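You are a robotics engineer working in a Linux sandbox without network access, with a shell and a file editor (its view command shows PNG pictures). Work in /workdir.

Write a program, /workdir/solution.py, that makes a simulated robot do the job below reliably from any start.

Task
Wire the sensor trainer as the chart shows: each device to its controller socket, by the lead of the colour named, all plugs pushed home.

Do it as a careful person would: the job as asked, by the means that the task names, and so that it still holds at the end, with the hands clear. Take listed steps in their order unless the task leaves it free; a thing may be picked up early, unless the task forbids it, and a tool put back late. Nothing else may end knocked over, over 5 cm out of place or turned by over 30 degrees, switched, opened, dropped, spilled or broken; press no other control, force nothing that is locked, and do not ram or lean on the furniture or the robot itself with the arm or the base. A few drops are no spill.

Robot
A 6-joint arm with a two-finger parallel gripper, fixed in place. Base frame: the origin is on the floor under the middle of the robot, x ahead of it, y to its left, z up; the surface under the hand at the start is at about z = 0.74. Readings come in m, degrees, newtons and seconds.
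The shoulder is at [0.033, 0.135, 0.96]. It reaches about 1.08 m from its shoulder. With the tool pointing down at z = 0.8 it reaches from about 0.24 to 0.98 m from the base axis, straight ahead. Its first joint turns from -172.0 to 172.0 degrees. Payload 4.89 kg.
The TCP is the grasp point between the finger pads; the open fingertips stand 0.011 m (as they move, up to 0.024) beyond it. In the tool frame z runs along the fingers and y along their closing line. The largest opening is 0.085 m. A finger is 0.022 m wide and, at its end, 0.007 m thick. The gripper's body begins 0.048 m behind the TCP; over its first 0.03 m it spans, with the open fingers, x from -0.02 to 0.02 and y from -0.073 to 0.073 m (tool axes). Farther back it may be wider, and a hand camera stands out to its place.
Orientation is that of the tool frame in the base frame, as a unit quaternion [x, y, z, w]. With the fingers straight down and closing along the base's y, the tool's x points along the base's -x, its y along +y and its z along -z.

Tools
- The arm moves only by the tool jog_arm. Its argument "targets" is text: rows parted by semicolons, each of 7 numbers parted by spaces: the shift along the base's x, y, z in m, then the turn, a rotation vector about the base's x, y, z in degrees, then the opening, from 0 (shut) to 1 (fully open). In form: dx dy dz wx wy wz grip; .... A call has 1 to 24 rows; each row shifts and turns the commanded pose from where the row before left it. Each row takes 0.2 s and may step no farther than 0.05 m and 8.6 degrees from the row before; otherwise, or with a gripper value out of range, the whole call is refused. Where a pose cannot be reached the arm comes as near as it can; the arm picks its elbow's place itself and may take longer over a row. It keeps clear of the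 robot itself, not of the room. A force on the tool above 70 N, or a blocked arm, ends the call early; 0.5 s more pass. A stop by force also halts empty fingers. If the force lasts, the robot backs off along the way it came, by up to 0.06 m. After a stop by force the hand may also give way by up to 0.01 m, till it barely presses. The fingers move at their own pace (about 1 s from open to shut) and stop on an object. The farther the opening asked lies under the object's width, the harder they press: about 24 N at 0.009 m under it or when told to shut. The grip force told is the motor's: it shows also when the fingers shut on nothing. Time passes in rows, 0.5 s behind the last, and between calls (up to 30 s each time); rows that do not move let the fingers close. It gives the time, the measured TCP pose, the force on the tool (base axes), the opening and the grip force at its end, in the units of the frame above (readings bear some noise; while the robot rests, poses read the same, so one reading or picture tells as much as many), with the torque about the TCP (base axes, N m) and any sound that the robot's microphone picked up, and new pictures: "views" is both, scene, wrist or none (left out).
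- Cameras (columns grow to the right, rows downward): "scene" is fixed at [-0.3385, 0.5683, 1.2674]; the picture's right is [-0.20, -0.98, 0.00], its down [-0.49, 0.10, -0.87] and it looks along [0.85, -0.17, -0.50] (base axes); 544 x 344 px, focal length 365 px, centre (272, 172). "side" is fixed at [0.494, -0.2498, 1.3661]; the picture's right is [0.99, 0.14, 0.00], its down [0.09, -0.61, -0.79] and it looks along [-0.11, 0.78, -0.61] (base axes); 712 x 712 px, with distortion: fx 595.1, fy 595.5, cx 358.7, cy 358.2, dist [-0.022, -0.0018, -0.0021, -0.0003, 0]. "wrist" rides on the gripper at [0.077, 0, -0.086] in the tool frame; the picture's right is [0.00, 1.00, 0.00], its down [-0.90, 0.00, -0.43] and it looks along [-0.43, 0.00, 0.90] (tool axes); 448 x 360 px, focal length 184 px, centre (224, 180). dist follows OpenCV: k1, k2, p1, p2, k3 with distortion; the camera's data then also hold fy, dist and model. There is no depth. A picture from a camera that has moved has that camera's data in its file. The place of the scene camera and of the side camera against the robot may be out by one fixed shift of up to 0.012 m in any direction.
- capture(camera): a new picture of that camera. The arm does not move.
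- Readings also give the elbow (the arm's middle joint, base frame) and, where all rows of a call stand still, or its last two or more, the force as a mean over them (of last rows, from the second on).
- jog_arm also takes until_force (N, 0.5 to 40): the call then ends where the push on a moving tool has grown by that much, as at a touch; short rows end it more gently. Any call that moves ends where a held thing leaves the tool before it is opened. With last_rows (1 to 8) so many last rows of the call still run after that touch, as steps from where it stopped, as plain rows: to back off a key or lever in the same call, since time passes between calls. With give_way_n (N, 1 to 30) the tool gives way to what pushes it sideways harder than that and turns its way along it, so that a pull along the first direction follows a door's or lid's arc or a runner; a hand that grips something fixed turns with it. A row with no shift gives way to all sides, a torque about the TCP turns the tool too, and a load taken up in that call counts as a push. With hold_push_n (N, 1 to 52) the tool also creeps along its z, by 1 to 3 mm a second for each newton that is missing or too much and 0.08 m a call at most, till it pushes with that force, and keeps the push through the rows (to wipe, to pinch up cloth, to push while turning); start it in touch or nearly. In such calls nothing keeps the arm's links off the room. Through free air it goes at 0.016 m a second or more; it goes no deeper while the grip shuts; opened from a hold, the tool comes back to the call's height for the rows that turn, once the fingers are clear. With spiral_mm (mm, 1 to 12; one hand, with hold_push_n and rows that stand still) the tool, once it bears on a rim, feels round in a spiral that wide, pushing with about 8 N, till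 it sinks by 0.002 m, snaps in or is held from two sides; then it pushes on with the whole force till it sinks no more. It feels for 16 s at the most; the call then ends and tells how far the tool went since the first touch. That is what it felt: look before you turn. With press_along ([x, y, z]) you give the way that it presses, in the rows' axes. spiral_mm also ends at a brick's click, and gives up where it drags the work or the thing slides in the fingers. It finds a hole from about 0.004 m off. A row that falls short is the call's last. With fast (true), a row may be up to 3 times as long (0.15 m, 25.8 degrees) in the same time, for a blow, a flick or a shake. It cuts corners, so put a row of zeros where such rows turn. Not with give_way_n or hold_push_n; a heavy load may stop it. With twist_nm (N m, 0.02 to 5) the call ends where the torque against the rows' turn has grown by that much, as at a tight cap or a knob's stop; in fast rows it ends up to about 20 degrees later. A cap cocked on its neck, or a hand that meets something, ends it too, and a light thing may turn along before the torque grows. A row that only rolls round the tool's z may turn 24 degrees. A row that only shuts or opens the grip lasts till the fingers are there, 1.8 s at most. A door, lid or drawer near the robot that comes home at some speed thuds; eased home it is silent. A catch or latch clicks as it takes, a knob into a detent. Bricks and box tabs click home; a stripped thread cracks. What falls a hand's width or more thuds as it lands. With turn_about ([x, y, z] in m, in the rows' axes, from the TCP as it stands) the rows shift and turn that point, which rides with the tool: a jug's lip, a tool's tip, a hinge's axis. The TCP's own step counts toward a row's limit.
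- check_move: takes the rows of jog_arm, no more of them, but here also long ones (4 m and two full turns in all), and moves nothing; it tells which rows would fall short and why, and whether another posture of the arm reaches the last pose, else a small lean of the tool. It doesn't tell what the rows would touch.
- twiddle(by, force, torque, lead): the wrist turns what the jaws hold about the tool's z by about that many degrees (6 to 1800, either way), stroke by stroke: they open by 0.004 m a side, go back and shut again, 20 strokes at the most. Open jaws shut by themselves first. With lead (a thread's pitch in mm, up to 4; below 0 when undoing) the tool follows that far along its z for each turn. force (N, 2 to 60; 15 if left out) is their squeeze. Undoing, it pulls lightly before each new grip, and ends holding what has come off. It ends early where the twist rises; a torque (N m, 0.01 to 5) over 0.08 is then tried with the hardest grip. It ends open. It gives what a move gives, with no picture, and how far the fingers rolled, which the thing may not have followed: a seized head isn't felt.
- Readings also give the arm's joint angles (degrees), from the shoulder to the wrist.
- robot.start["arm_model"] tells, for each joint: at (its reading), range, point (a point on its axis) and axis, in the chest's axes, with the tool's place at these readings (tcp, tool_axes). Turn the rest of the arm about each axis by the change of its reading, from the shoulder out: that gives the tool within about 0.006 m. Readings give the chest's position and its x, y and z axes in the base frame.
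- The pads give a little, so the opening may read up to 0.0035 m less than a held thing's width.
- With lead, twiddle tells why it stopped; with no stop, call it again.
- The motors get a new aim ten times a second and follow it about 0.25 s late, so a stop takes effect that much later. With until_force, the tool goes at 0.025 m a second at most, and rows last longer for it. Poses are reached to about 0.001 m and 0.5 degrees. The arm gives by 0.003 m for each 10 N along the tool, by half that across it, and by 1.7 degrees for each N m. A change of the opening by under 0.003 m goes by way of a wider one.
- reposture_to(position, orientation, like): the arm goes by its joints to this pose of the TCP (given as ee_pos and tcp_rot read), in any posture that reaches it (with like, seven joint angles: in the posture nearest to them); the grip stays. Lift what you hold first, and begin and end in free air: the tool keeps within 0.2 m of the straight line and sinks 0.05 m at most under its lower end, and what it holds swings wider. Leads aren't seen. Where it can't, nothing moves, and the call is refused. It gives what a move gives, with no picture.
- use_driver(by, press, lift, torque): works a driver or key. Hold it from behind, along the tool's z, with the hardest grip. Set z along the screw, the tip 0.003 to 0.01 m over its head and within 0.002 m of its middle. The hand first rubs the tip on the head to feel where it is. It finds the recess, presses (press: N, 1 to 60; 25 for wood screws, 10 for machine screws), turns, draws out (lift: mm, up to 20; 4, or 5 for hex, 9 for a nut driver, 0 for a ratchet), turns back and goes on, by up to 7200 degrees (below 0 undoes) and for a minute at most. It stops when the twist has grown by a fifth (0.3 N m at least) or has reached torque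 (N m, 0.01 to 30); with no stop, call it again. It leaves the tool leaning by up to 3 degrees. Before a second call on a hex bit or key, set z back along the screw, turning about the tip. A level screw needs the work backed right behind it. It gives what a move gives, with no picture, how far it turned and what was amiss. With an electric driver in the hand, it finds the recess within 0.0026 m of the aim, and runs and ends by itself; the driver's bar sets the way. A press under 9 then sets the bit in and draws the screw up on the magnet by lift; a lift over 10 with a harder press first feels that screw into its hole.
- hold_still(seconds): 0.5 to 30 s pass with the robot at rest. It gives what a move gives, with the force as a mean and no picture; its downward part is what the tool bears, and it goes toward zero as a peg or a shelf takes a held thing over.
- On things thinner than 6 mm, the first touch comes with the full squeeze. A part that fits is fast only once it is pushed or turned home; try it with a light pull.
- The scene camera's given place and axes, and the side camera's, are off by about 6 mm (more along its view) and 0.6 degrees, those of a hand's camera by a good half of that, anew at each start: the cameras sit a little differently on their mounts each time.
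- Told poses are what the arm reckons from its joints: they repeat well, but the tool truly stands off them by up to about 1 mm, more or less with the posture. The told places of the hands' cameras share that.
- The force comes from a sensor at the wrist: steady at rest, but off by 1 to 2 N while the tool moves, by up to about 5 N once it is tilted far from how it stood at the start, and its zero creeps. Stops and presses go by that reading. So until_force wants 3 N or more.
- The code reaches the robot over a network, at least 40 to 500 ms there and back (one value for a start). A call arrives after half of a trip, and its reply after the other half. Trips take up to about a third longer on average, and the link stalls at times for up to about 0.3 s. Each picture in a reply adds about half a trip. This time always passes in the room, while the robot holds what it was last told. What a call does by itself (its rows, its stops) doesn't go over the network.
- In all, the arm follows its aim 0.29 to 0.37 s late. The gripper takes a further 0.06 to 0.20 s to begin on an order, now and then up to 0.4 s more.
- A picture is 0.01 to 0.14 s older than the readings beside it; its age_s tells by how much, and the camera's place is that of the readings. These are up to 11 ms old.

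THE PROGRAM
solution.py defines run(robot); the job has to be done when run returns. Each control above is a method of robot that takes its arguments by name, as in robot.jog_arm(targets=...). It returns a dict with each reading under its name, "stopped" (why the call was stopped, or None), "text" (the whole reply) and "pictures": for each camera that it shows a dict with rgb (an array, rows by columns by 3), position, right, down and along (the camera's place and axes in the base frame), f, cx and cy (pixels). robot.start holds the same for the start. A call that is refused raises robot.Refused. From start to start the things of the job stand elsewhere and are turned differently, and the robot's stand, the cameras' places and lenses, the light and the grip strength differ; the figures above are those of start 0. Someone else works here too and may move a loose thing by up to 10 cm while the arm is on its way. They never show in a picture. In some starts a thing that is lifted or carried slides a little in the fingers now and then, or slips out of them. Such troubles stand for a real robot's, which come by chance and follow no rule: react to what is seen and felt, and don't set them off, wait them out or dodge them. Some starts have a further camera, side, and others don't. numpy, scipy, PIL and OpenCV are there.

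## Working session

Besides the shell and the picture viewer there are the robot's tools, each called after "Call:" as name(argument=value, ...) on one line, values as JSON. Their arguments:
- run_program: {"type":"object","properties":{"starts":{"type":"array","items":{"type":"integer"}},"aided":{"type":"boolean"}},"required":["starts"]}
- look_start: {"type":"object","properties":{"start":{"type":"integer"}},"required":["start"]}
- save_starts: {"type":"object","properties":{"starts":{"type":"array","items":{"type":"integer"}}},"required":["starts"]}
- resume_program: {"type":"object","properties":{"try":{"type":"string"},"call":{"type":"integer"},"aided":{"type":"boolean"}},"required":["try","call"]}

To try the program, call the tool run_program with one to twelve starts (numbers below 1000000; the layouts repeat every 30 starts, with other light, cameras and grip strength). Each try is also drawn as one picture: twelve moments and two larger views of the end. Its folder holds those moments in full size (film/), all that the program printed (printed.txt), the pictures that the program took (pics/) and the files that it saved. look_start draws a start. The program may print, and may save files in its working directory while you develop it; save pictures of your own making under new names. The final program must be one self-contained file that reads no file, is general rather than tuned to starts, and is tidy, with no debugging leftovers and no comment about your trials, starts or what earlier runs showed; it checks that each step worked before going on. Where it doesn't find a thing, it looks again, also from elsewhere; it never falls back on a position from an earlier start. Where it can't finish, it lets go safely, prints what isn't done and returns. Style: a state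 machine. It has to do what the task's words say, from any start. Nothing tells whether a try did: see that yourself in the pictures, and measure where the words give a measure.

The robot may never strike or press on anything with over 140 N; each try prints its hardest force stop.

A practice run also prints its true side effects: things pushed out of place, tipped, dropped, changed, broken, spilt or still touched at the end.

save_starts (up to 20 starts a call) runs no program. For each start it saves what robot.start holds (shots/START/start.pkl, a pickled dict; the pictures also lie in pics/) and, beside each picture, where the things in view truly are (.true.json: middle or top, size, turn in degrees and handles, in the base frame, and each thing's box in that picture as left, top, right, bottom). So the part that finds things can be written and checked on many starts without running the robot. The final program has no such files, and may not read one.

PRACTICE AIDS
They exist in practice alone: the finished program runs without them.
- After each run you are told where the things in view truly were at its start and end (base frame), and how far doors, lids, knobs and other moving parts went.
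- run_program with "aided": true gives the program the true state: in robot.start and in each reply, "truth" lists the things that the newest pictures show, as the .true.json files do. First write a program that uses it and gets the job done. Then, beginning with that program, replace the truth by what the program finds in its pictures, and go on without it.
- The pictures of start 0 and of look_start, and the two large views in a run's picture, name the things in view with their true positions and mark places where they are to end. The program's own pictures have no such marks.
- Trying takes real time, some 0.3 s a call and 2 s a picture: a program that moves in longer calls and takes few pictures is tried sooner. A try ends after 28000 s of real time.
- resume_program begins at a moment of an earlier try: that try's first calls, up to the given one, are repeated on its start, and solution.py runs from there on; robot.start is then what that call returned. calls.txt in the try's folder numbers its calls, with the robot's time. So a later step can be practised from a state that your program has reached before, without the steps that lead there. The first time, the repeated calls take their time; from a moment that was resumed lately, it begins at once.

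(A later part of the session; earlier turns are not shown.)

```bash
cd /workdir; cat dev/d_job.py
```

```text
# ---------------------------------------------------------------- moving the arm

class Arm:
    """Moves the hand through poses and keeps track of the commanded one."""

    MOST_ROWS, MOST_ROW_TURN, MOST_WRIST_TURN = 24, 8.4, 168.0

    def __init__(self, robot):
        self.robot = robot
        self.reading = robot.start
        self.opening = min(self.reading["width"], FULL_OPENING)
        self.place, self.axes = self.tcp, self.measured_axes
        self.sounds = ""
        model = robot.start["arm_model"]
        self.pivot = np.array(model["point"][0])
        self.side_offset = (model["tcp"] - self.pivot) @ model["axis"][1]

    @property
    def tcp(self):
        return np.array(self.reading["ee_pos"])

    @property
    def measured_axes(self):
        return Rotation.from_quat(self.reading["tcp_rot"]).as_matrix()

    @property
    def holds_plug(self):
        return self.opening == 0 and self.reading["width"] > 0.011

    @property
    def holds_plug_alone(self):
        return self.holds_plug and self.reading["width"] < 0.0163

    @property
    def angles(self):
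        """Commanded yaw and tilt."""
        yaw = np.degrees(np.arctan2(-self.axes[0, 1], self.axes[1, 1]))
        return yaw, np.degrees(np.arctan2(self.axes[:, 2] @ heading(yaw), -self.axes[2, 2]))

    def neutral_yaw(self, place):
        """The yaw at which the last joint is in the middle of its range."""
        x, y, _ = place - self.pivot
        return np.degrees(np.arctan2(y, x) - np.arcsin(min(self.side_offset / np.hypot(x, y), 1.0)))

    def turn_between(self, place, yaw, goal, goal_yaw):
        """The turn from one pose's yaw to another's, the way round and as far as the last joint allows."""
        start, end = self.neutral_yaw(place), self.neutral_yaw(goal)
        return end + np.clip(wrap(goal_yaw - end), -self.MOST_WRIST_TURN, self.MOST_WRIST_TURN) - (
            start + wrap(yaw - start))

    def is_near(self, place, yaw):
        return (np.linalg.norm(place - self.place) < 0.04
                and abs(self.turn_between(self.place, self.angles[0], place, yaw)) < 25)

    def rows_through(self, poses, step):
        """Rows of short steps through the poses, each a place or (place, yaw, tilt)."""
        rows = []
        for pose in poses:
            start, angles = self.place, np.array(self.angles)
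            goal, yaw, tilt = pose if isinstance(pose, tuple) else (pose, *angles)
            change = np.array([self.turn_between(start, angles[0], goal, yaw), tilt - angles[1]])
            parts = int(max(np.linalg.norm(goal - start) / step, np.linalg.norm(change) / 8.0)) + 1
            for part in np.arange(1, parts + 1) / parts:
                place, axes = start + part * (goal - start), tool_axes(*(angles + part * change))
                turn = Rotation.from_matrix(axes @ self.axes.T).as_rotvec(degrees=True)
                pieces = int(np.linalg.norm(turn) / self.MOST_ROW_TURN) + 1
                rows += [np.concatenate([place - self.place, turn]) / pieces] * pieces
                self.place, self.axes = place, axes
        return rows

    def move(self, *poses, opening=None, step=0.045, rest=0, look=False, **options):
        """Go through the poses, then stand still for `rest` rows. True if the arm got there unhindered."""
        if opening is not None:
            self.opening = opening
        rows = [" ".join(f"{value:.6f}" for value in (*row, self.opening / FULL_OPENING))
                for row in self.rows_through(poses, step) + [np.zeros(6)] * rest]
        while rows:
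            targets, rows = ";".join(rows[:self.MOST_ROWS]), rows[self.MOST_ROWS:]
            if look and not rows:
                options["views"] = "wrist"
            self.reading = self.robot.jog_arm(targets=targets, **options)
            self.sounds += str(self.reading.get("heard", ""))
            if self.reading["stopped"] or "out of reach" in self.reading["text"]:
                self.catch_up()
                return False
        if "hold_push_n" in options or np.linalg.norm(self.tcp - self.place) > 0.004:
            self.catch_up()
        return True

    def catch_up(self):
        """Take the measured pose for the commanded one."""
        self.place = self.tcp
        if Rotation.from_matrix(self.axes @ self.measured_axes.T).magnitude() > 0.015:
            self.axes = self.measured_axes

    def picture(self, *poses):
        """A picture from the hand's camera at the end of the poses."""
        self.move(*poses, rest=1, look=True)
        self.catch_up()
        return (self.reading["pictures"] or self.robot.capture(camera="wrist")["pictures"])["wrist"]


# ---------------------------------------------------------------- the job

@dataclass
class Errand:
    """What is to be done with one plug."""
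    plug: Plug
    socket: str                 # the socket that it goes into, or None
    rest_spot: tuple = None     # (right, deep) where it is laid down if it goes into no socket
    mate_spot: tuple = None     # where the lead's other plug is to lie, if the whole lead is lifted
    tilt: float = PLUGGING_TILT
    drop: float = 0.0           # from the TCP down to the plug's axis while it is held


class Job:
    """The state machine. Each state is a method that returns the next one, or None at the end."""

    MOST_ERRANDS = 50
    SNAG_FORCE, PLUGGING_FORCE = 6.0, 16.0
    CHART_VIEWS = ((0.0, -0.13, 0.25), (0.0, -0.07, 0.27), (-0.1, -0.1, 0.26), (0.1, -0.1, 0.26), (0.0, -0.2, 0.3))

    def __init__(self, robot):
        self.robot = robot
        self.arm = Arm(robot)
        self.trainer = self.survey = self.errand = None
        self.mount = np.zeros(6)
        self.chart = {}             # colour: its two sockets
        self.seated = {}            # socket: colour
        self.tugged = False         # whether a seated plug may have been pulled at
        self.mishaps = []           # each plug that gave trouble, where it lay then
        self.times_parked = Counter()
        self.tries = Counter()

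    def run(self):
        state = self.find_trainer
        while state is not None:
            try:
                state = state()
            except self.robot.Refused as refusal:
                print("Refused:", refusal)
                self.arm.catch_up()
                state = None if state == self.give_up else self.give_up

    # Helpers

    def again(self, what, limit):
        """Counts one more try at something; False once the limit is used up."""
        self.tries[what] += 1
        return self.tries[what] <= limit

    def camera_pose(self, right, deep, high, turn=0.0, tilt=0.0):
        """The hand's pose that puts its camera at this place."""
        yaw = self.trainer.yaw + turn
        return self.trainer.point(right, deep, high) - tool_axes(yaw, tilt) @ CAMERA_ON_TOOL, yaw, tilt

    def lead_view(self, *poses):
        return LeadView(self.arm.picture(*poses), self.mount, self.trainer)

    def raised(self, place, high=TRAVEL_HEIGHT):
        """The place, lifted to at least this height above the bench."""
        return place + UP * max(self.trainer.bench + high - place[2], 0.0)

    def let_go(self):
        self.arm.move(opening=GRASP_OPENING, rest=1)
        self.arm.move(self.arm.place + UP * 0.04, self.raised(self.arm.place))

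    def mishap(self, what):
        print(f"The {self.errand.plug.colour} plug {what}.")
        self.mishaps.append(self.errand.plug)

    def spot_by(self, colour, socket):
        """A clear spot in front of one of a lead's sockets, on its own side of the other, and how poor it is."""
        own, other = (SOCKETS[name] for name in sorted(self.chart[colour], key=lambda name: name != socket))
        side = np.sign(own - other)
        return self.survey.clear_spot(colour, own, -0.10, sorted((other + side * 0.05, other + side * 0.28)))

    def wiring_errand(self, plug):
        """Lift the lead by this plug and lay the other one down by the socket that has more room."""
        near, far = sorted(self.chart[plug.colour], key=lambda name: self.spot_by(plug.colour, name)[1])
        return Errand(plug, far, self.spot_by(plug.colour, far)[0], self.spot_by(plug.colour, near)[0])

    def parking_errand(self, plug, lane):
        """Lift the lead by this plug and lay it down in a narrow loop, out of the way."""
        self.times_parked[plug.colour] += 1
        spots = [self.survey.clear_spot(plug.colour, lane + side * 0.03, -0.07,
                                        sorted((lane + side * 0.02, lane + side * 0.05)))[0]
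                 for side in ((-1, 1) if lane < 0 else (1, -1))]
        return Errand(plug, None, *spots)

    def grip_seated(self, plug):
        """Close the fingers on a plug that stands in its socket; True if they hold it."""
        arm = self.arm
        low = grasp_place(plug, PLUGGING_TILT) + UP * 0.001
        arm.move((self.raised(low), self.trainer.yaw, PLUGGING_TILT), low + UP * 0.035, opening=GRASP_OPENING)
        if arm.move(low, step=0.005, until_force=5):
            arm.move(opening=0.0, rest=1)
        return arm.holds_plug_alone

    def push_in(self, **search):
        self.arm.move(rest=16, hold_push_n=self.PLUGGING_FORCE, press_along=self.trainer.inward.tolist(), **search)

    # States: getting to know the place

    def find_trainer(self):
        """A rough place from the fixed camera, or failing that from a look around with the hand's camera."""
        first = not self.tries["find trainer"]
        if not self.again("find trainer", 4):
            return self.give_up
        start = self.robot.start
        self.arm.move(self.arm.place + UP * max(start["ee_pos"][2] - self.arm.place[2], 0.0))
        picture = (start if first else self.robot.capture(camera="scene"))["pictures"]["scene"]
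        self.trainer, score = search_trainer(View(picture), BENCH_GUESS)
        if score < 0.5 or not first:
            for yaw in (-50.0, 0.0, 50.0):
                place = heading(yaw) * 0.45 + UP * start["ee_pos"][2]
                trainer, match = search_trainer(View(self.arm.picture((place, yaw, 25.0))), BENCH_GUESS)
                if match > score:
                    self.trainer, score = trainer, match
        return self.measure_trainer if score > 0.45 else self.find_trainer

    def measure_trainer(self):
        """The exact place, and the hand camera's mount, from the sockets seen from four sides."""
        back = 0.03 * (self.tries["find trainer"] - 1)
        picture = self.arm.picture(self.camera_pose(-0.03, -0.23 - back, 0.27 + back, tilt=30))
        trainer = align_with_holes(View(picture), search_trainer(View(picture), BENCH_GUESS)[0])
        sightings = [(picture, find_sockets(View(picture), trainer))]
        if len(sightings[0][1]) < 7:
            return self.find_trainer
        self.trainer, self.mount, misfit = fit_trainer(sightings, trainer)
        for pose in ((-0.16, -0.14, 0.17, -30, 30), (0.10, -0.14, 0.17, 30, 30), (0.0, -0.12, 0.24, 0, 0)):
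            picture = self.arm.picture(self.camera_pose(*pose))
            found = find_sockets(View(picture, self.mount), self.trainer)
            if found:
                sightings.append((picture, found))
                self.trainer, self.mount, misfit = fit_trainer(sightings, self.trainer)
        if sum(len(found) for _, found in sightings) < 20 or misfit > 0.5:
            return self.find_trainer
        return self.read_chart

    def read_chart(self):
        """Read the chart, from one place after another until it is clear."""
        for place in self.CHART_VIEWS:
            view = View(self.arm.picture(self.camera_pose(*place, tilt=55)), self.mount)
            self.chart = Chart(view, self.trainer).read()
            if self.chart:
                for colour, (device, terminal) in self.chart.items():
                    print(f"Chart: {device} to {terminal} by the {colour} lead.")
                return self.look_over_bench
        return self.give_up

    def look_over_bench(self):
        """Map the leads; after a look that missed a plug, from other places."""
        if self.tugged or len(self.seated) == 2 * len(self.chart):
            return self.inspect_sockets
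        shift = (0.0, 0.05, -0.05, 0.09)[self.tries["missing plug"] % 4]
        rights = [-0.33 + shift, -0.06 + shift, 0.21 + shift]
        if self.trainer.local(self.arm.place)[0] > rights[1]:
            rights.reverse()
        self.arm.opening = GRASP_OPENING
        views = [self.lead_view(self.camera_pose(right, -0.165 - abs(shift) / 2, 0.32 + abs(shift) / 2, tilt=-5))
                 for right in rights]
        self.survey = Survey(views, self.trainer, self.seated)
        return self.choose_errand

    def choose_errand(self):
        """Finish a lead that is half wired; else lift the lead that the planner names."""
        if not self.again("errand", self.MOST_ERRANDS):
            return self.give_up
        for colour, sockets in self.chart.items():
            if sum(name in self.seated for name in sockets) == 1:
                return self.choose_for_half_wired(colour, *sorted(sockets, key=lambda name: name in self.seated))
        planner = Planner(self.survey, self.chart, self.seated, self.mishaps, self.times_parked)
        if not planner.leads:
            return self.look_over_bench if self.again("missing plug", 8) else self.give_up
        plug, goal = planner.next_move()
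        self.errand = self.wiring_errand(plug) if goal == Planner.WIRED else self.parking_errand(plug, goal)
        print(f"Lifting the {plug.colour} lead to {self.errand.socket or 'lay it aside'}.")
        return self.pick_up

    def choose_for_half_wired(self, colour, empty, filled):
        """Take the loose plug; if it is not to be had, start the lead afresh from its seated one."""
        for plug in self.survey.loose[colour]:
            if grasp_tilt(plug, self.trainer) is not None and plug.count_in(self.mishaps) < 2:
                self.errand = Errand(plug, empty, self.spot_by(colour, empty)[0])
                return self.pick_up
        if self.again(("loose plug", colour), 1):
            self.tries["missing plug"] += 1
            self.tugged = True
            return self.look_over_bench
        del self.tries["loose plug", colour]
        self.mishaps = [plug for plug in self.mishaps if plug.colour != colour]
        place = self.trainer.point(SOCKETS[filled], SEATED_DEEP, SOCKET_HEIGHT)
        self.errand = self.wiring_errand(Plug(colour, place, self.trainer.yaw, 1.0))
        print(f"Unplugging the {colour} lead to lay it out anew.")
        return self.unplug

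    # States: handling a plug

    def pick_up(self):
        """Go over the plug and look at it from close by, until it is where it was thought to be."""
        arm, errand, plug = self.arm, self.errand, self.errand.plug
        for look in range(4):
            errand.tilt = grasp_tilt(plug, self.trainer)
            if errand.tilt is None:
                break
            above = grasp_place(plug, errand.tilt) + UP * 0.055
            poses = [(above, plug.yaw, errand.tilt)]
            if not arm.is_near(above, plug.yaw):
                poses[:0] = self.raised(arm.place), (self.raised(above), plug.yaw, errand.tilt)
            elif look and plug.is_like(errand.plug):
                errand.plug = plug
                return self.grip
            errand.plug = plug
            plug = self.lead_view(*poses).plug_near(plug)
            if plug is None:
                break
        self.mishap("is not where it seemed to be, or out of reach")
        arm.move(self.raised(arm.place))
        return self.look_over_bench

    def grip(self):
        """Feel for the bench beside the plug and close the fingers on it."""
        arm, errand = self.arm, self.errand
        low = grasp_place(errand.plug, errand.tilt)
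        arm.move((low + UP * 0.03, errand.plug.yaw, errand.tilt), step=0.015)
        if arm.move(low + UP * 0.008, step=0.005, until_force=5):
            arm.move(low - UP * 0.005, step=0.002, until_force=4)
        too_high = arm.tcp[2] - low[2]
        if too_high < 0.0065:
            for lift in (0.0012, 0.003):
                arm.move(arm.place + UP * lift, opening=GRASP_OPENING)
                arm.move(opening=0.0, rest=1)
                if arm.holds_plug_alone or not arm.holds_plug or too_high > 0.002:
                    break
        if not arm.holds_plug_alone:
            self.mishap("could not be gripped")
            self.let_go()
            return self.look_over_bench
        errand.drop = arm.tcp[2] - self.trainer.bench - LYING_HEIGHT
        if errand.tilt < PLUGGING_TILT:
            errand.socket = None
        return self.lift_lead if errand.mate_spot else self.carry

    def unplug(self):
        """Draw a seated plug out of its socket."""
        arm, trainer, errand = self.arm, self.trainer, self.errand
        if not self.grip_seated(errand.plug):
            self.tugged = True
            self.let_go()
            return self.look_over_bench
        errand.drop = arm.tcp[2] - errand.plug.place[2]
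        arm.move(arm.place - trainer.inward * 0.04, step=0.005)
        if not arm.holds_plug:
            return self.recover
        self.seated = {name: colour for name, colour in self.seated.items() if colour != errand.plug.colour}
        return self.lift_lead

    def lift_lead(self):
        """Raise the plug until the whole lead hangs free."""
        arm, trainer, plug = self.arm, self.trainer, self.errand.plug
        middle = self.survey.middle(plug.colour)
        ends = [other.place for other in self.survey.loose[plug.colour]] or [middle]
        mate = max(ends, key=lambda place: np.linalg.norm(place - plug.place))
        (right, deep, _), (mate_right, mate_deep, _) = trainer.local(np.array([middle, mate]))
        guard = {"until_force": self.SNAG_FORCE} if self.seated and self.survey.touches_others(plug.colour) else {}
        low = trainer.point(right, np.clip(deep + 0.04, -0.2, -0.08), 0.25)
        high = trainer.point(mate_right, np.clip(mate_deep, -0.17, -0.1), HANGING_HEIGHT)
        free = (arm.move(arm.place + UP * 0.07, (low, trainer.yaw, 30.0), step=0.025, **guard)
                and arm.move((high, trainer.yaw, 50.0), step=0.025, **guard))
        return self.lay_mate if free and arm.holds_plug else self.recover

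    def lay_mate(self):
        """Lower the hanging plug onto its spot and tip it over so that it points at the trainer."""
        arm, trainer, errand = self.arm, self.trainer, self.errand
        right, deep = errand.mate_spot
        goal = SOCKETS[errand.socket] if errand.socket else errand.rest_spot[0]
        laid = (arm.move(trainer.point(right, deep + 0.04, HANGING_HEIGHT), step=0.03, rest=10)
                and arm.move(trainer.point(right, deep + 0.06, 0.46),
                             (trainer.point(right, deep + 0.01, 0.41), trainer.yaw, 45.0),
                             (trainer.point(right, deep - 0.05, 0.33), trainer.yaw, 35.0),
                             (trainer.point((2 * right + goal) / 3, deep - 0.04, 0.22), trainer.yaw, 25.0),
                             (trainer.point(goal, -0.10, 0.12), trainer.yaw, max(errand.tilt, 0.0)), step=0.015))
        if not (laid and arm.holds_plug):
            return self.recover
        return self.plug_in if errand.socket else self.set_down

    def carry(self):
        """Take a plug, whose mate is in its socket, to the front of its own."""
        arm, trainer, errand = self.arm, self.trainer, self.errand
        goal = SOCKETS[errand.socket] if errand.socket else errand.rest_spot[0]
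        right, deep, _ = trainer.local(arm.place)
        free = arm.move(arm.place + UP * 0.03, trainer.point(right, min(deep, -0.08), 0.09),
                        (trainer.point(goal, -0.08, 0.11), trainer.yaw, max(errand.tilt, 0.0)),
                        step=0.005, until_force=self.SNAG_FORCE)
        if not (free and arm.holds_plug):
            return self.recover
        return self.plug_in if errand.socket else self.set_down

    def plug_in(self):
        """Touch the socket with the pin and push until it snaps; if it doesn't, feel for the hole."""
        arm, trainer, errand = self.arm, self.trainer, self.errand
        mouth = trainer.socket(errand.socket) + UP * errand.drop
        if not arm.move(mouth - trainer.inward * 0.06 + UP * 0.01, mouth - trainer.inward * 0.045, step=0.015, rest=2):
            return self.recover
        arm.sounds = ""
        for search in ({}, {"spiral_mm": 8}):
            if arm.holds_plug:
                arm.move(mouth - trainer.inward * 0.012, step=0.002, until_force=5)
            if not arm.holds_plug:
                return self.recover
            self.push_in(**search)
            if "snap" in arm.sounds:
                self.seated[errand.socket] = errand.plug.colour
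                print(f"The {errand.plug.colour} plug is in {errand.socket}.")
                self.let_go()
                return self.look_over_bench
            arm.move(arm.place - trainer.inward * 0.015, mouth - trainer.inward * 0.045, step=0.005)
        self.mishap("did not go in")
        return self.set_down

    def set_down(self):
        """Lay the held plug on its spot, pointing at the trainer."""
        arm, trainer, errand = self.arm, self.trainer, self.errand
        low = trainer.point(errand.rest_spot[0], errand.rest_spot[1] - 0.01, LYING_HEIGHT + errand.drop)
        while trainer.is_hit_by(low + HAND_OUTLINE @ tool_axes(trainer.yaw, errand.tilt).T):
            low = low - trainer.inward * 0.01
        if arm.holds_plug:
            arm.move((self.raised(low, 0.10), trainer.yaw, errand.tilt), low + UP * 0.03, step=0.015)
        if arm.holds_plug:
            arm.move(low - UP * 0.003, step=0.004, until_force=4)
        self.let_go()
        return self.look_over_bench

    def recover(self):
        """After a move with a plug in hand was stopped: put the plug back, unless it has slipped out."""
        self.arm.move(rest=3)
        self.tugged = bool(self.seated)
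        if self.arm.holds_plug:
            self.mishap("met resistance on its way")
            right, deep, _ = self.trainer.local(self.errand.plug.place)
            self.errand.rest_spot = (right, np.clip(deep, -0.22, -0.07))
            return self.set_down
        print(f"The {self.errand.plug.colour} plug slipped out of the fingers.")
        self.let_go()
        return self.look_over_bench

    # States: checking and ending

    def inspect_sockets(self):
        """Check by eye that the plugs are still in their sockets and that none stands out."""
        views = [self.lead_view(self.camera_pose(right, -0.09, 0.22, tilt=5)) for right in (0.17, -0.05, -0.25)]
        for socket, colour in list(self.seated.items()):
            plug = max((view.seated_plug(colour, socket) for view in views), key=lambda plug: plug.score)
            if plug.score < 0.3:
                print(f"The {colour} plug has come out of {socket}.")
                del self.seated[socket]
            elif self.trainer.local(plug.place)[1] < SEATED_DEEP - 0.002 and self.again(("press", socket), 2):
                self.errand = Errand(plug, socket)
                return self.press_home
        self.tugged = False
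        return self.finish if len(self.seated) == 2 * len(self.chart) else self.look_over_bench

    def press_home(self):
        print(f"Pressing the plug in {self.errand.socket} home again.")
        if self.grip_seated(self.errand.plug):
            self.push_in()
        self.let_go()
        return self.inspect_sockets

    def finish(self):
        self.arm.move(self.raised(self.arm.place - self.trainer.inward * 0.1, 0.25))
        print("All leads are wired as the chart shows.")
        return None

    def give_up(self):
        """Put down what is held, lift the hand clear and tell what is missing."""
        if self.arm.holds_plug and self.errand.rest_spot:
            self.set_down()
        self.arm.move(opening=GRASP_OPENING, rest=1)
        self.arm.move(self.arm.place + UP * 0.05)
        if self.chart:
            print("Not done:", ", ".join(f"the {colour} lead into {name}" for colour, names in self.chart.items()
                                         for name in names if name not in self.seated) or "the last check")
        else:
            print("Not done: no lead is wired, since the trainer or its chart could not be made out.")
        return None


def run(robot):
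    Job(robot).run()
```

```bash
cd /workdir; cat dev/b_leads.py
```

```text
# ---------------------------------------------------------------- finding the leads

@dataclass
class Plug:
    colour: str
    place: np.ndarray
    yaw: float
    score: float

    def is_like(self, other):
        return np.linalg.norm(self.place - other.place) < 0.008 and abs(wrap(self.yaw - other.yaw)) < 15

    def count_in(self, plugs):
        """How many of the plugs are of this colour and at about this place."""
        return sum(other.colour == self.colour and np.linalg.norm(other.place - self.place) < 0.03 for other in plugs)


class LeadView(View):
    """A view of the bench, with maps (0 to 1) of what each pixel looks like."""

    def __init__(self, picture, mount, trainer):
        super().__init__(picture, mount)
        self.trainer = trainer
        spots = trainer.point(np.linspace(-0.4, 0.3, 70)[:, None], np.linspace(-0.28, -0.02, 26), 0.0)
        bench = self.sample(self.rgb, spots).reshape(-1, 3)
        bench = bench[bench.min(1) > 70]
        rgb = self.rgb / np.median(bench, axis=0) if len(bench) > 20 else grey_balanced(self.rgb)
        rgb = rgb.astype(np.float32)
        hue, saturation, value = np.moveaxis(cv2.cvtColor(rgb, cv2.COLOR_RGB2HSV), -1, 0)
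        maps = {colour: (ramp(saturation * value / full, 0.15, 0.65) * ramp(np.abs(wrap(hue - own)), 24, 14)
                         * ramp(saturation, 0.1, 0.25)) for colour, (own, full) in HUES.items()}

        light = cv2.GaussianBlur(rgb.min(2), (0, 0), 0.6)
        ground = cv2.morphologyEx(cv2.GaussianBlur(light, (0, 0), 1.4), cv2.MORPH_CLOSE, disc(21))
        wide, thin = (np.maximum(cv2.morphologyEx(ground, cv2.MORPH_OPEN, disc(size)), 0.85) for size in (35, 11))
        maps["white"] = ramp(light / wide, 1.04, 1.15) * ramp(saturation, 0.2, 0.12)
        maps["white cable"] = maps["white"] * ramp(light / thin, 1.02, 1.08)
        maps["dark"] = ramp(value / wide, 0.75, 0.35)
        smooth = cv2.blur(rgb, (3, 3))
        maps["not bench"] = np.maximum(ramp(np.ptp(smooth, axis=2) / (smooth.max(2) + 0.01), 0.06, 0.12),
                                       ramp(smooth.max(2), 0.6, 0.45))
        self.maps = {name: image.astype(np.float32) for name, image in maps.items()}

    def plug_scores(self, colour, places, yaws):
        """How well level plugs at these poses match: the barrel's outline, and boot and cable behind it."""
        turn = np.radians(yaws)
        axis = np.stack([np.cos(turn), np.sin(turn), 0 * turn], -1)
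        sight = places - self.position
        sight /= np.linalg.norm(sight, axis=-1, keepdims=True)
        across = np.cross(axis, sight)
        spread = np.linalg.norm(across, axis=-1, keepdims=True)
        across /= spread
        half = PLUG_HALF_LENGTH * spread + 0.7 * PLUG_RADIUS * np.sqrt(np.maximum(1 - spread ** 2, 0))
        outline = np.stack([np.cross(sight, across) * half, across * PLUG_RADIUS], 1)

        def barrel(*patterns):
            return self.sample(self.maps[colour], places[:, None] + np.vstack(patterns) @ outline).mean(1)

        def tail(name, *lengths):
            return self.sample(self.maps[name], places[:, None] - np.c_[list(lengths)] * axis[:, None]).mean(1)

        inside = barrel(lattice([-0.8, -0.55, -0.2, 0.2, 0.55, 0.8], [-0.7, 0.7]), lattice([-0.3, 0.3, 0.85], [0]))
        outside = barrel(lattice(np.linspace(-0.75, 0.75, 5), [-1.3, 1.3]), lattice([-1.15, 1.15], [-0.65, 0.65]),
                         [(1.2, 0)])
        return (inside - outside) * (0.65 + 0.2 * tail("dark", 0.019, 0.021, 0.023)
                                     + 0.15 * tail(colour, 0.029, 0.033, 0.037))

    def best_plug(self, colour, poses, high):
        """The best match at or near the poses (x, y, yaw), at this height."""
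        for size in (0.002, 0.001, 0.0005, 0.0):
            places = np.column_stack([poses[:, :2], np.full(len(poses), self.trainer.bench + high)])
            scores = self.plug_scores(colour, places, poses[:, 2])
            best = np.argmax(scores)
            plug = Plug(colour, places[best], wrap(poses[best, 2]), scores[best])
            poses = poses[best] + lattice(*[np.arange(-2, 3)] * 3) * [size, size, size * 3000]
        return plug

    def loose_plugs(self, colour, rights, deeps):
        """The plugs of a colour that lie on the bench within these ranges."""
        places = self.trainer.point(np.arange(*rights, 0.002), np.arange(*deeps, 0.002)[:, None], PLUG_RADIUS)
        filled = cv2.blur(self.sample(self.maps[colour], places), (5, 5))
        plugs = []
        for _ in range(10):
            cell = np.unravel_index(np.argmax(filled), filled.shape)
            if filled[cell] < 0.5:
                break
            plug = self.best_plug(colour, np.array([(*(places[cell] + shift * heading(yaw))[:2], yaw) for shift, yaw
                                                    in lattice(np.arange(-4, 5) * 0.003, range(0, 360, 12))]),
                                  PLUG_RADIUS)
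            for centre in (plug.place, places[cell]):
                filled[np.linalg.norm(places - centre, axis=-1) < 0.015] = 0
            if plug.score > 0.4 and self.trainer.local(plug.place)[1] < -PLUG_RADIUS:
                plugs.append(plug)
        return plugs

    def plug_near(self, plug):
        """This view's sighting of a plug that was seen before, or None."""
        right, deep, _ = self.trainer.local(plug.place)
        found = self.loose_plugs(plug.colour, (right - 0.03, right + 0.03), (deep - 0.03, min(deep + 0.03, -0.008)))
        return max(found, key=lambda other: other.score - 8 * np.linalg.norm(other.place - plug.place), default=None)

    def seated_plug(self, colour, socket):
        """The best match for a plug in this socket; it counts for less the farther aside it is seen."""
        places = self.trainer.point(SOCKETS[socket], SEATED_DEEP - np.arange(0, 0.01, 0.002), 0.0)
        plug = self.best_plug(colour, np.column_stack([places[:, :2], np.full(len(places), self.trainer.yaw)]),
                              SOCKET_HEIGHT)
        plug.score -= abs((plug.place - self.position) @ self.trainer.right)
        return plug


class Survey:
    """The leads and the free bench in front of the trainer, as maps seen from above."""

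    CELL = 0.0015
    RIGHTS = np.arange(-0.54, 0.42, CELL)
    DEEPS = np.arange(-0.295, -0.006, CELL)

    def __init__(self, views, trainer, seated):
        self.trainer = trainer
        self.cells = trainer.point(self.RIGHTS, self.DEEPS[:, None], 0.003)
        nearest = np.argmin([np.abs(self.RIGHTS - trainer.local(view.position)[0]) for view in views], 0)

        def from_above(name, outside=0.0):
            return sum(view.sample(view.maps[name], self.cells, outside) * (nearest == index)
                       for index, view in enumerate(views)).astype(np.float32)

        self.loose = {colour: self.distinct(views, colour)[:2 - list(seated.values()).count(colour)]
                      for colour in COLOURS}
        self.cover = {}
        for colour in COLOURS:
            ends = [plug.place for plug in self.loose[colour]]
            ends += [trainer.socket(name) for name in seated if seated[name] == colour]
            self.cover[colour] = self.lead_cover(from_above(colour if colour in HUES else "white cable"), ends)
            for plug in self.loose[colour]:
                self.cover[colour][self.beside(plug, (-0.02, 0.015), (0, 0.0065))] = 1.0
        leads = cv2.dilate((sum(self.cover.values()) > 0.3).astype(np.uint8), disc(13))
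        other = ((from_above("not bench", 1.0) > 0.6) & (leads == 0)).astype(np.uint8)
        self.other_things = cv2.morphologyEx(other, cv2.MORPH_OPEN, disc(7)) > 0

    def distinct(self, views, colour):
        """The loose plugs of a colour, each from the view that shows it best; the clearest first."""
        sightings = []
        for view in views:
            right = self.trainer.local(view.position)[0]
            for plug in view.loose_plugs(colour, (right - 0.22, right + 0.22), (-0.33, -0.008)):
                sightings.append((plug.score - 0.5 * np.linalg.norm((plug.place - view.position)[:2]), plug))
        plugs = []
        for _, plug in sorted(sightings, key=lambda sighting: -sighting[0]):
            if all(np.linalg.norm(plug.place - other.place) > 0.014 for other in plugs):
                plugs.append(plug)
        return plugs

    def lead_cover(self, cover, ends):
        """The part of a colour's map that hangs together with the lead's ends."""
        _, parts = cv2.connectedComponents(cv2.dilate((cover > 0.3).astype(np.uint8), disc(21)))
        near = np.zeros(cover.shape, bool)
        for end in ends:
            near |= self.distance_from(end) < 0.04
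        return cover * np.isin(parts, parts[near & (parts > 0)])

    def distance_from(self, point):
        return np.linalg.norm(self.cells[..., :2] - point[:2], axis=-1)

    def beside(self, plug, along, across):
        """The cells within a range along the plug, and within a range to either side of its axis."""
        ahead = (self.cells - plug.place) @ heading(plug.yaw)
        aside = np.abs((self.cells - plug.place) @ heading(plug.yaw + 90))
        return (along[0] <= ahead) & (ahead <= along[1]) & (across[0] <= aside) & (aside <= across[1])

    def bridged(self, colour):
        """A lead's map with the short gaps filled in where something lies across it."""
        def line(length, angle):
            half = int(length / self.CELL / 2)
            end = np.round(half * heading(angle)[:2]).astype(int)
            return cv2.line(np.zeros((2 * half + 1,) * 2, np.uint8), tuple(half - end), tuple(half + end), 1)

        return np.max([cv2.morphologyEx(cv2.morphologyEx(self.cover[colour], cv2.MORPH_OPEN, line(0.010, angle)),
                                        cv2.MORPH_CLOSE, line(0.032, angle)) for angle in range(0, 180, 10)], 0)

    def crossings(self):
        """(lower colour, upper colour, place) wherever one lead lies across another."""
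        hidden = {colour: self.bridged(colour) - self.cover[colour] for colour in COLOURS}
        found = []
        for first, second in combinations(COLOURS, 2):
            votes = (ramp(hidden[first] * self.cover[second], 0.15, 0.5)
                     - ramp(hidden[second] * self.cover[first], 0.15, 0.5))
            number, parts = cv2.connectedComponents(cv2.dilate((votes != 0).astype(np.uint8), disc(5)))
            for part in range(1, number):
                vote = votes[parts == part].sum()
                if abs(vote) > 1.0:
                    lower, upper = (first, second) if vote > 0 else (second, first)
                    found.append((lower, upper, self.cells[parts == part].mean(0)))
        return found

    def touches_others(self, colour):
        near = cv2.dilate((self.cover[colour] > 0.4).astype(np.uint8), disc(15)) > 0
        return any(cover[near].sum() > 3 for other, cover in self.cover.items() if other != colour)

    def middle(self, colour):
        """The middle of a lead's cable."""
        return np.average(self.cells.reshape(-1, 3), 0, self.cover[colour].ravel() + 1e-9)

    def clear_spot(self, colour, right, deep, rights):
        """A place near (right, deep) for a plug of this lead, clear of all else, and how poor it is."""
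        taken = self.other_things | (sum(cover for other, cover in self.cover.items() if other != colour) > 0.3)
        room = cv2.distanceTransform((~taken).astype(np.uint8), cv2.DIST_L2, 5) * self.CELL
        across, deeps = np.meshgrid(self.RIGHTS, self.DEEPS)
        cost = (np.maximum(0.045 - room, 0) + 0.2 * np.hypot(across - right, deeps - deep)
                + ((across < rights[0]) | (across > rights[1]) | (deeps > -0.07) | (deeps < -0.2)))
        cell = np.unravel_index(np.argmin(cost), cost.shape)
        return (across[cell], deeps[cell]), cost[cell]


# ---------------------------------------------------------------- choosing what to move

def tool_axes(yaw, tilt):
    """Tool frame with the fingers down, leaning by `tilt` toward `yaw`, the camera behind."""
    z = heading(yaw) * np.sin(np.radians(tilt)) - UP * np.cos(np.radians(tilt))
    y = heading(yaw + 90)
    return np.column_stack([np.cross(y, z), y, z])


HAND_OUTLINE = np.vstack([
    lattice([-0.011, 0.011], [-0.022, 0.022], [0.024]), lattice([-0.014, 0.014], [-0.03, 0.03], [-0.014]),
    lattice([-0.01, 0.01], [-0.046, 0.046], [-0.027]), lattice([-0.008, 0.008], [-0.066, 0.066], [-0.07]),
    lattice([-0.04, 0.04], [-0.03, 0.03], [-0.065]), lattice([-0.075], [-0.03, 0.03], [-0.09]),
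    lattice(*[[-0.018, 0.018]] * 3) + CAMERA_ON_TOOL,
])


def grasp_place(plug, tilt):
    """The TCP's place with the fingertips beside the plug's barrel, level with its underside."""
    axes = tool_axes(plug.yaw, tilt)
    lowest = -(HAND_OUTLINE[:4] @ axes[2]).min()
    return plug.place - heading(plug.yaw) * (0.005 + 0.02 * np.sin(np.radians(tilt))) + UP * (lowest - PLUG_RADIUS)


def grasp_tilt(plug, trainer):
    """The lean with which the hand can take the plug and stay clear of the trainer, or None."""
    for tilt in (PLUGGING_TILT, 30.0, 0.0, -15.0, -30.0):
        if not trainer.is_hit_by(grasp_place(plug, tilt) + HAND_OUTLINE @ tool_axes(plug.yaw, tilt).T):
            return tilt
    return None


class Planner:
    """Picks the next lead to move so that leads on top go first and none is wired over a loose one."""

    HERE, WIRED = "here", "wired"
    LANES = np.arange(-0.43, 0.32, 0.04).round(2)
    LANE_HALF_WIDTH = 0.055

    def __init__(self, survey, chart, seated, mishaps, times_parked):
        self.survey, self.chart, self.times_parked = survey, chart, times_parked
        self.wired = set(seated.values())
        self.leads = [colour for colour in chart if colour not in self.wired and survey.loose[colour]]
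        crossings = survey.crossings()
        self.grips = {colour: [self.rate(plug, crossings, mishaps) for plug in survey.loose[colour]]
                      for colour in self.leads}
        self.lanes = [lane for lane in self.LANES if survey.other_things[
            np.ix_(survey.DEEPS > -0.26, np.abs(survey.RIGHTS - lane) < self.LANE_HALF_WIDTH + 0.01)].mean() < 0.005]
        self.clash = lru_cache(None)(self.clash)

    def rate(self, plug, crossings, mishaps):
        """(plug, its own cost to pick up, the cost that each other lead adds while it lies where it is)."""
        survey = self.survey
        own = {PLUGGING_TILT: 0.0, 30.0: 0.5, None: 50.0}.get(grasp_tilt(plug, survey.trainer), 2.0)
        own += 1.0 - plug.score
        own += 1.5 * plug.count_in(mishaps)
        fingers = survey.beside(plug, (-0.02, 0.01), (0.009, 0.024))
        barrel = survey.beside(plug, (-0.03, 0.015), (0.0, 0.008))
        added = {colour: cover[fingers].sum() / 80 + (colour != plug.colour) * cover[barrel].sum() / 40
                 for colour, cover in survey.cover.items()}
        for lower, upper, place in crossings:
            if lower == plug.colour:
                ways = [np.linalg.norm(place - end.place) for end in survey.loose[lower]]
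                added[upper] += 1.0 + 2.0 * (1 - np.linalg.norm(place - plug.place) / sum(ways))
        return plug, own + added.pop(plug.colour), added

    def span(self, colour, place):
        """From where to where along the bench a lead reaches when it is wired or lies in a lane."""
        if place == self.WIRED:
            left, right = sorted(SOCKETS[name] for name in self.chart[colour])
            return left - 0.025, right + 0.025
        return place - self.LANE_HALF_WIDTH, place + self.LANE_HALF_WIDTH

    def clash(self, colour, place, other, other_place):
        """The cost of laying a lead at `place` with another one at `other_place`."""
        left, right = self.span(colour, place)
        if other_place != self.HERE:
            other_left, other_right = self.span(other, other_place)
            shared = ramp(min(right, other_right) - max(left, other_left), 0.0, 0.06)
            return shared * (3.0 if other_place != self.WIRED else 0.0 if place == self.WIRED else 1.5)
        survey = self.survey
        cable = survey.cover[other][np.ix_(survey.DEEPS > -0.24, (left < survey.RIGHTS) & (survey.RIGHTS < right))]
        plugs = sum(left < survey.trainer.local(plug.place)[0] < right for plug in survey.loose[other])
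        return 1.4 * ramp(cable.sum(), 20, 200) + 0.8 * plugs

    def moves(self, places):
        """(cost, colour, plug, goal) for each move that is open with the leads at these places."""
        for colour in self.leads:
            if places[colour] == self.WIRED:
                continue
            lift, plug, goals = 0.0, None, [self.WIRED]
            if places[colour] == self.HERE:
                lift, plug = min(((own + sum(cost for other, cost in added.items()
                                             if other in self.wired or places.get(other) == self.HERE), plug)
                                  for plug, own, added in self.grips[colour]), key=lambda grip: grip[0])
                goals += self.lanes
            for goal in goals:
                clash = sum(self.clash(colour, goal, other, place) for other, place in places.items()
                            if other != colour)
                if goal == self.WIRED:
                    yield lift + clash, colour, plug, goal
                elif clash < 1.6:
                    yield lift + clash + 1.0 + self.times_parked[colour] + 0.3 * abs(goal), colour, plug, goal

    def next_move(self):
        """(plug, goal) of the first move in the cheapest way to wire all leads; goal is WIRED or a lane."""
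        places = {colour: self.WIRED for colour in self.wired} | {colour: self.HERE for colour in self.leads}
        least = {colour: min(own for _, own, _ in grips) for colour, grips in self.grips.items()}
        order = count()
        queue = [(0.0, 0.0, next(order), places, None)]
        seen = set()
        while True:
            _, cost, _, places, first = heapq.heappop(queue)
            if all(place == self.WIRED for place in places.values()):
                return first
            if tuple(places.values()) not in seen:
                seen.add(tuple(places.values()))
                for step, colour, plug, goal in self.moves(places):
                    after = places | {colour: goal}
                    ahead = sum(least[lead] for lead in self.leads if after[lead] == self.HERE)
                    heapq.heappush(queue, (cost + step + ahead, cost + step, next(order), after,
                                           first or (plug, goal)))
```

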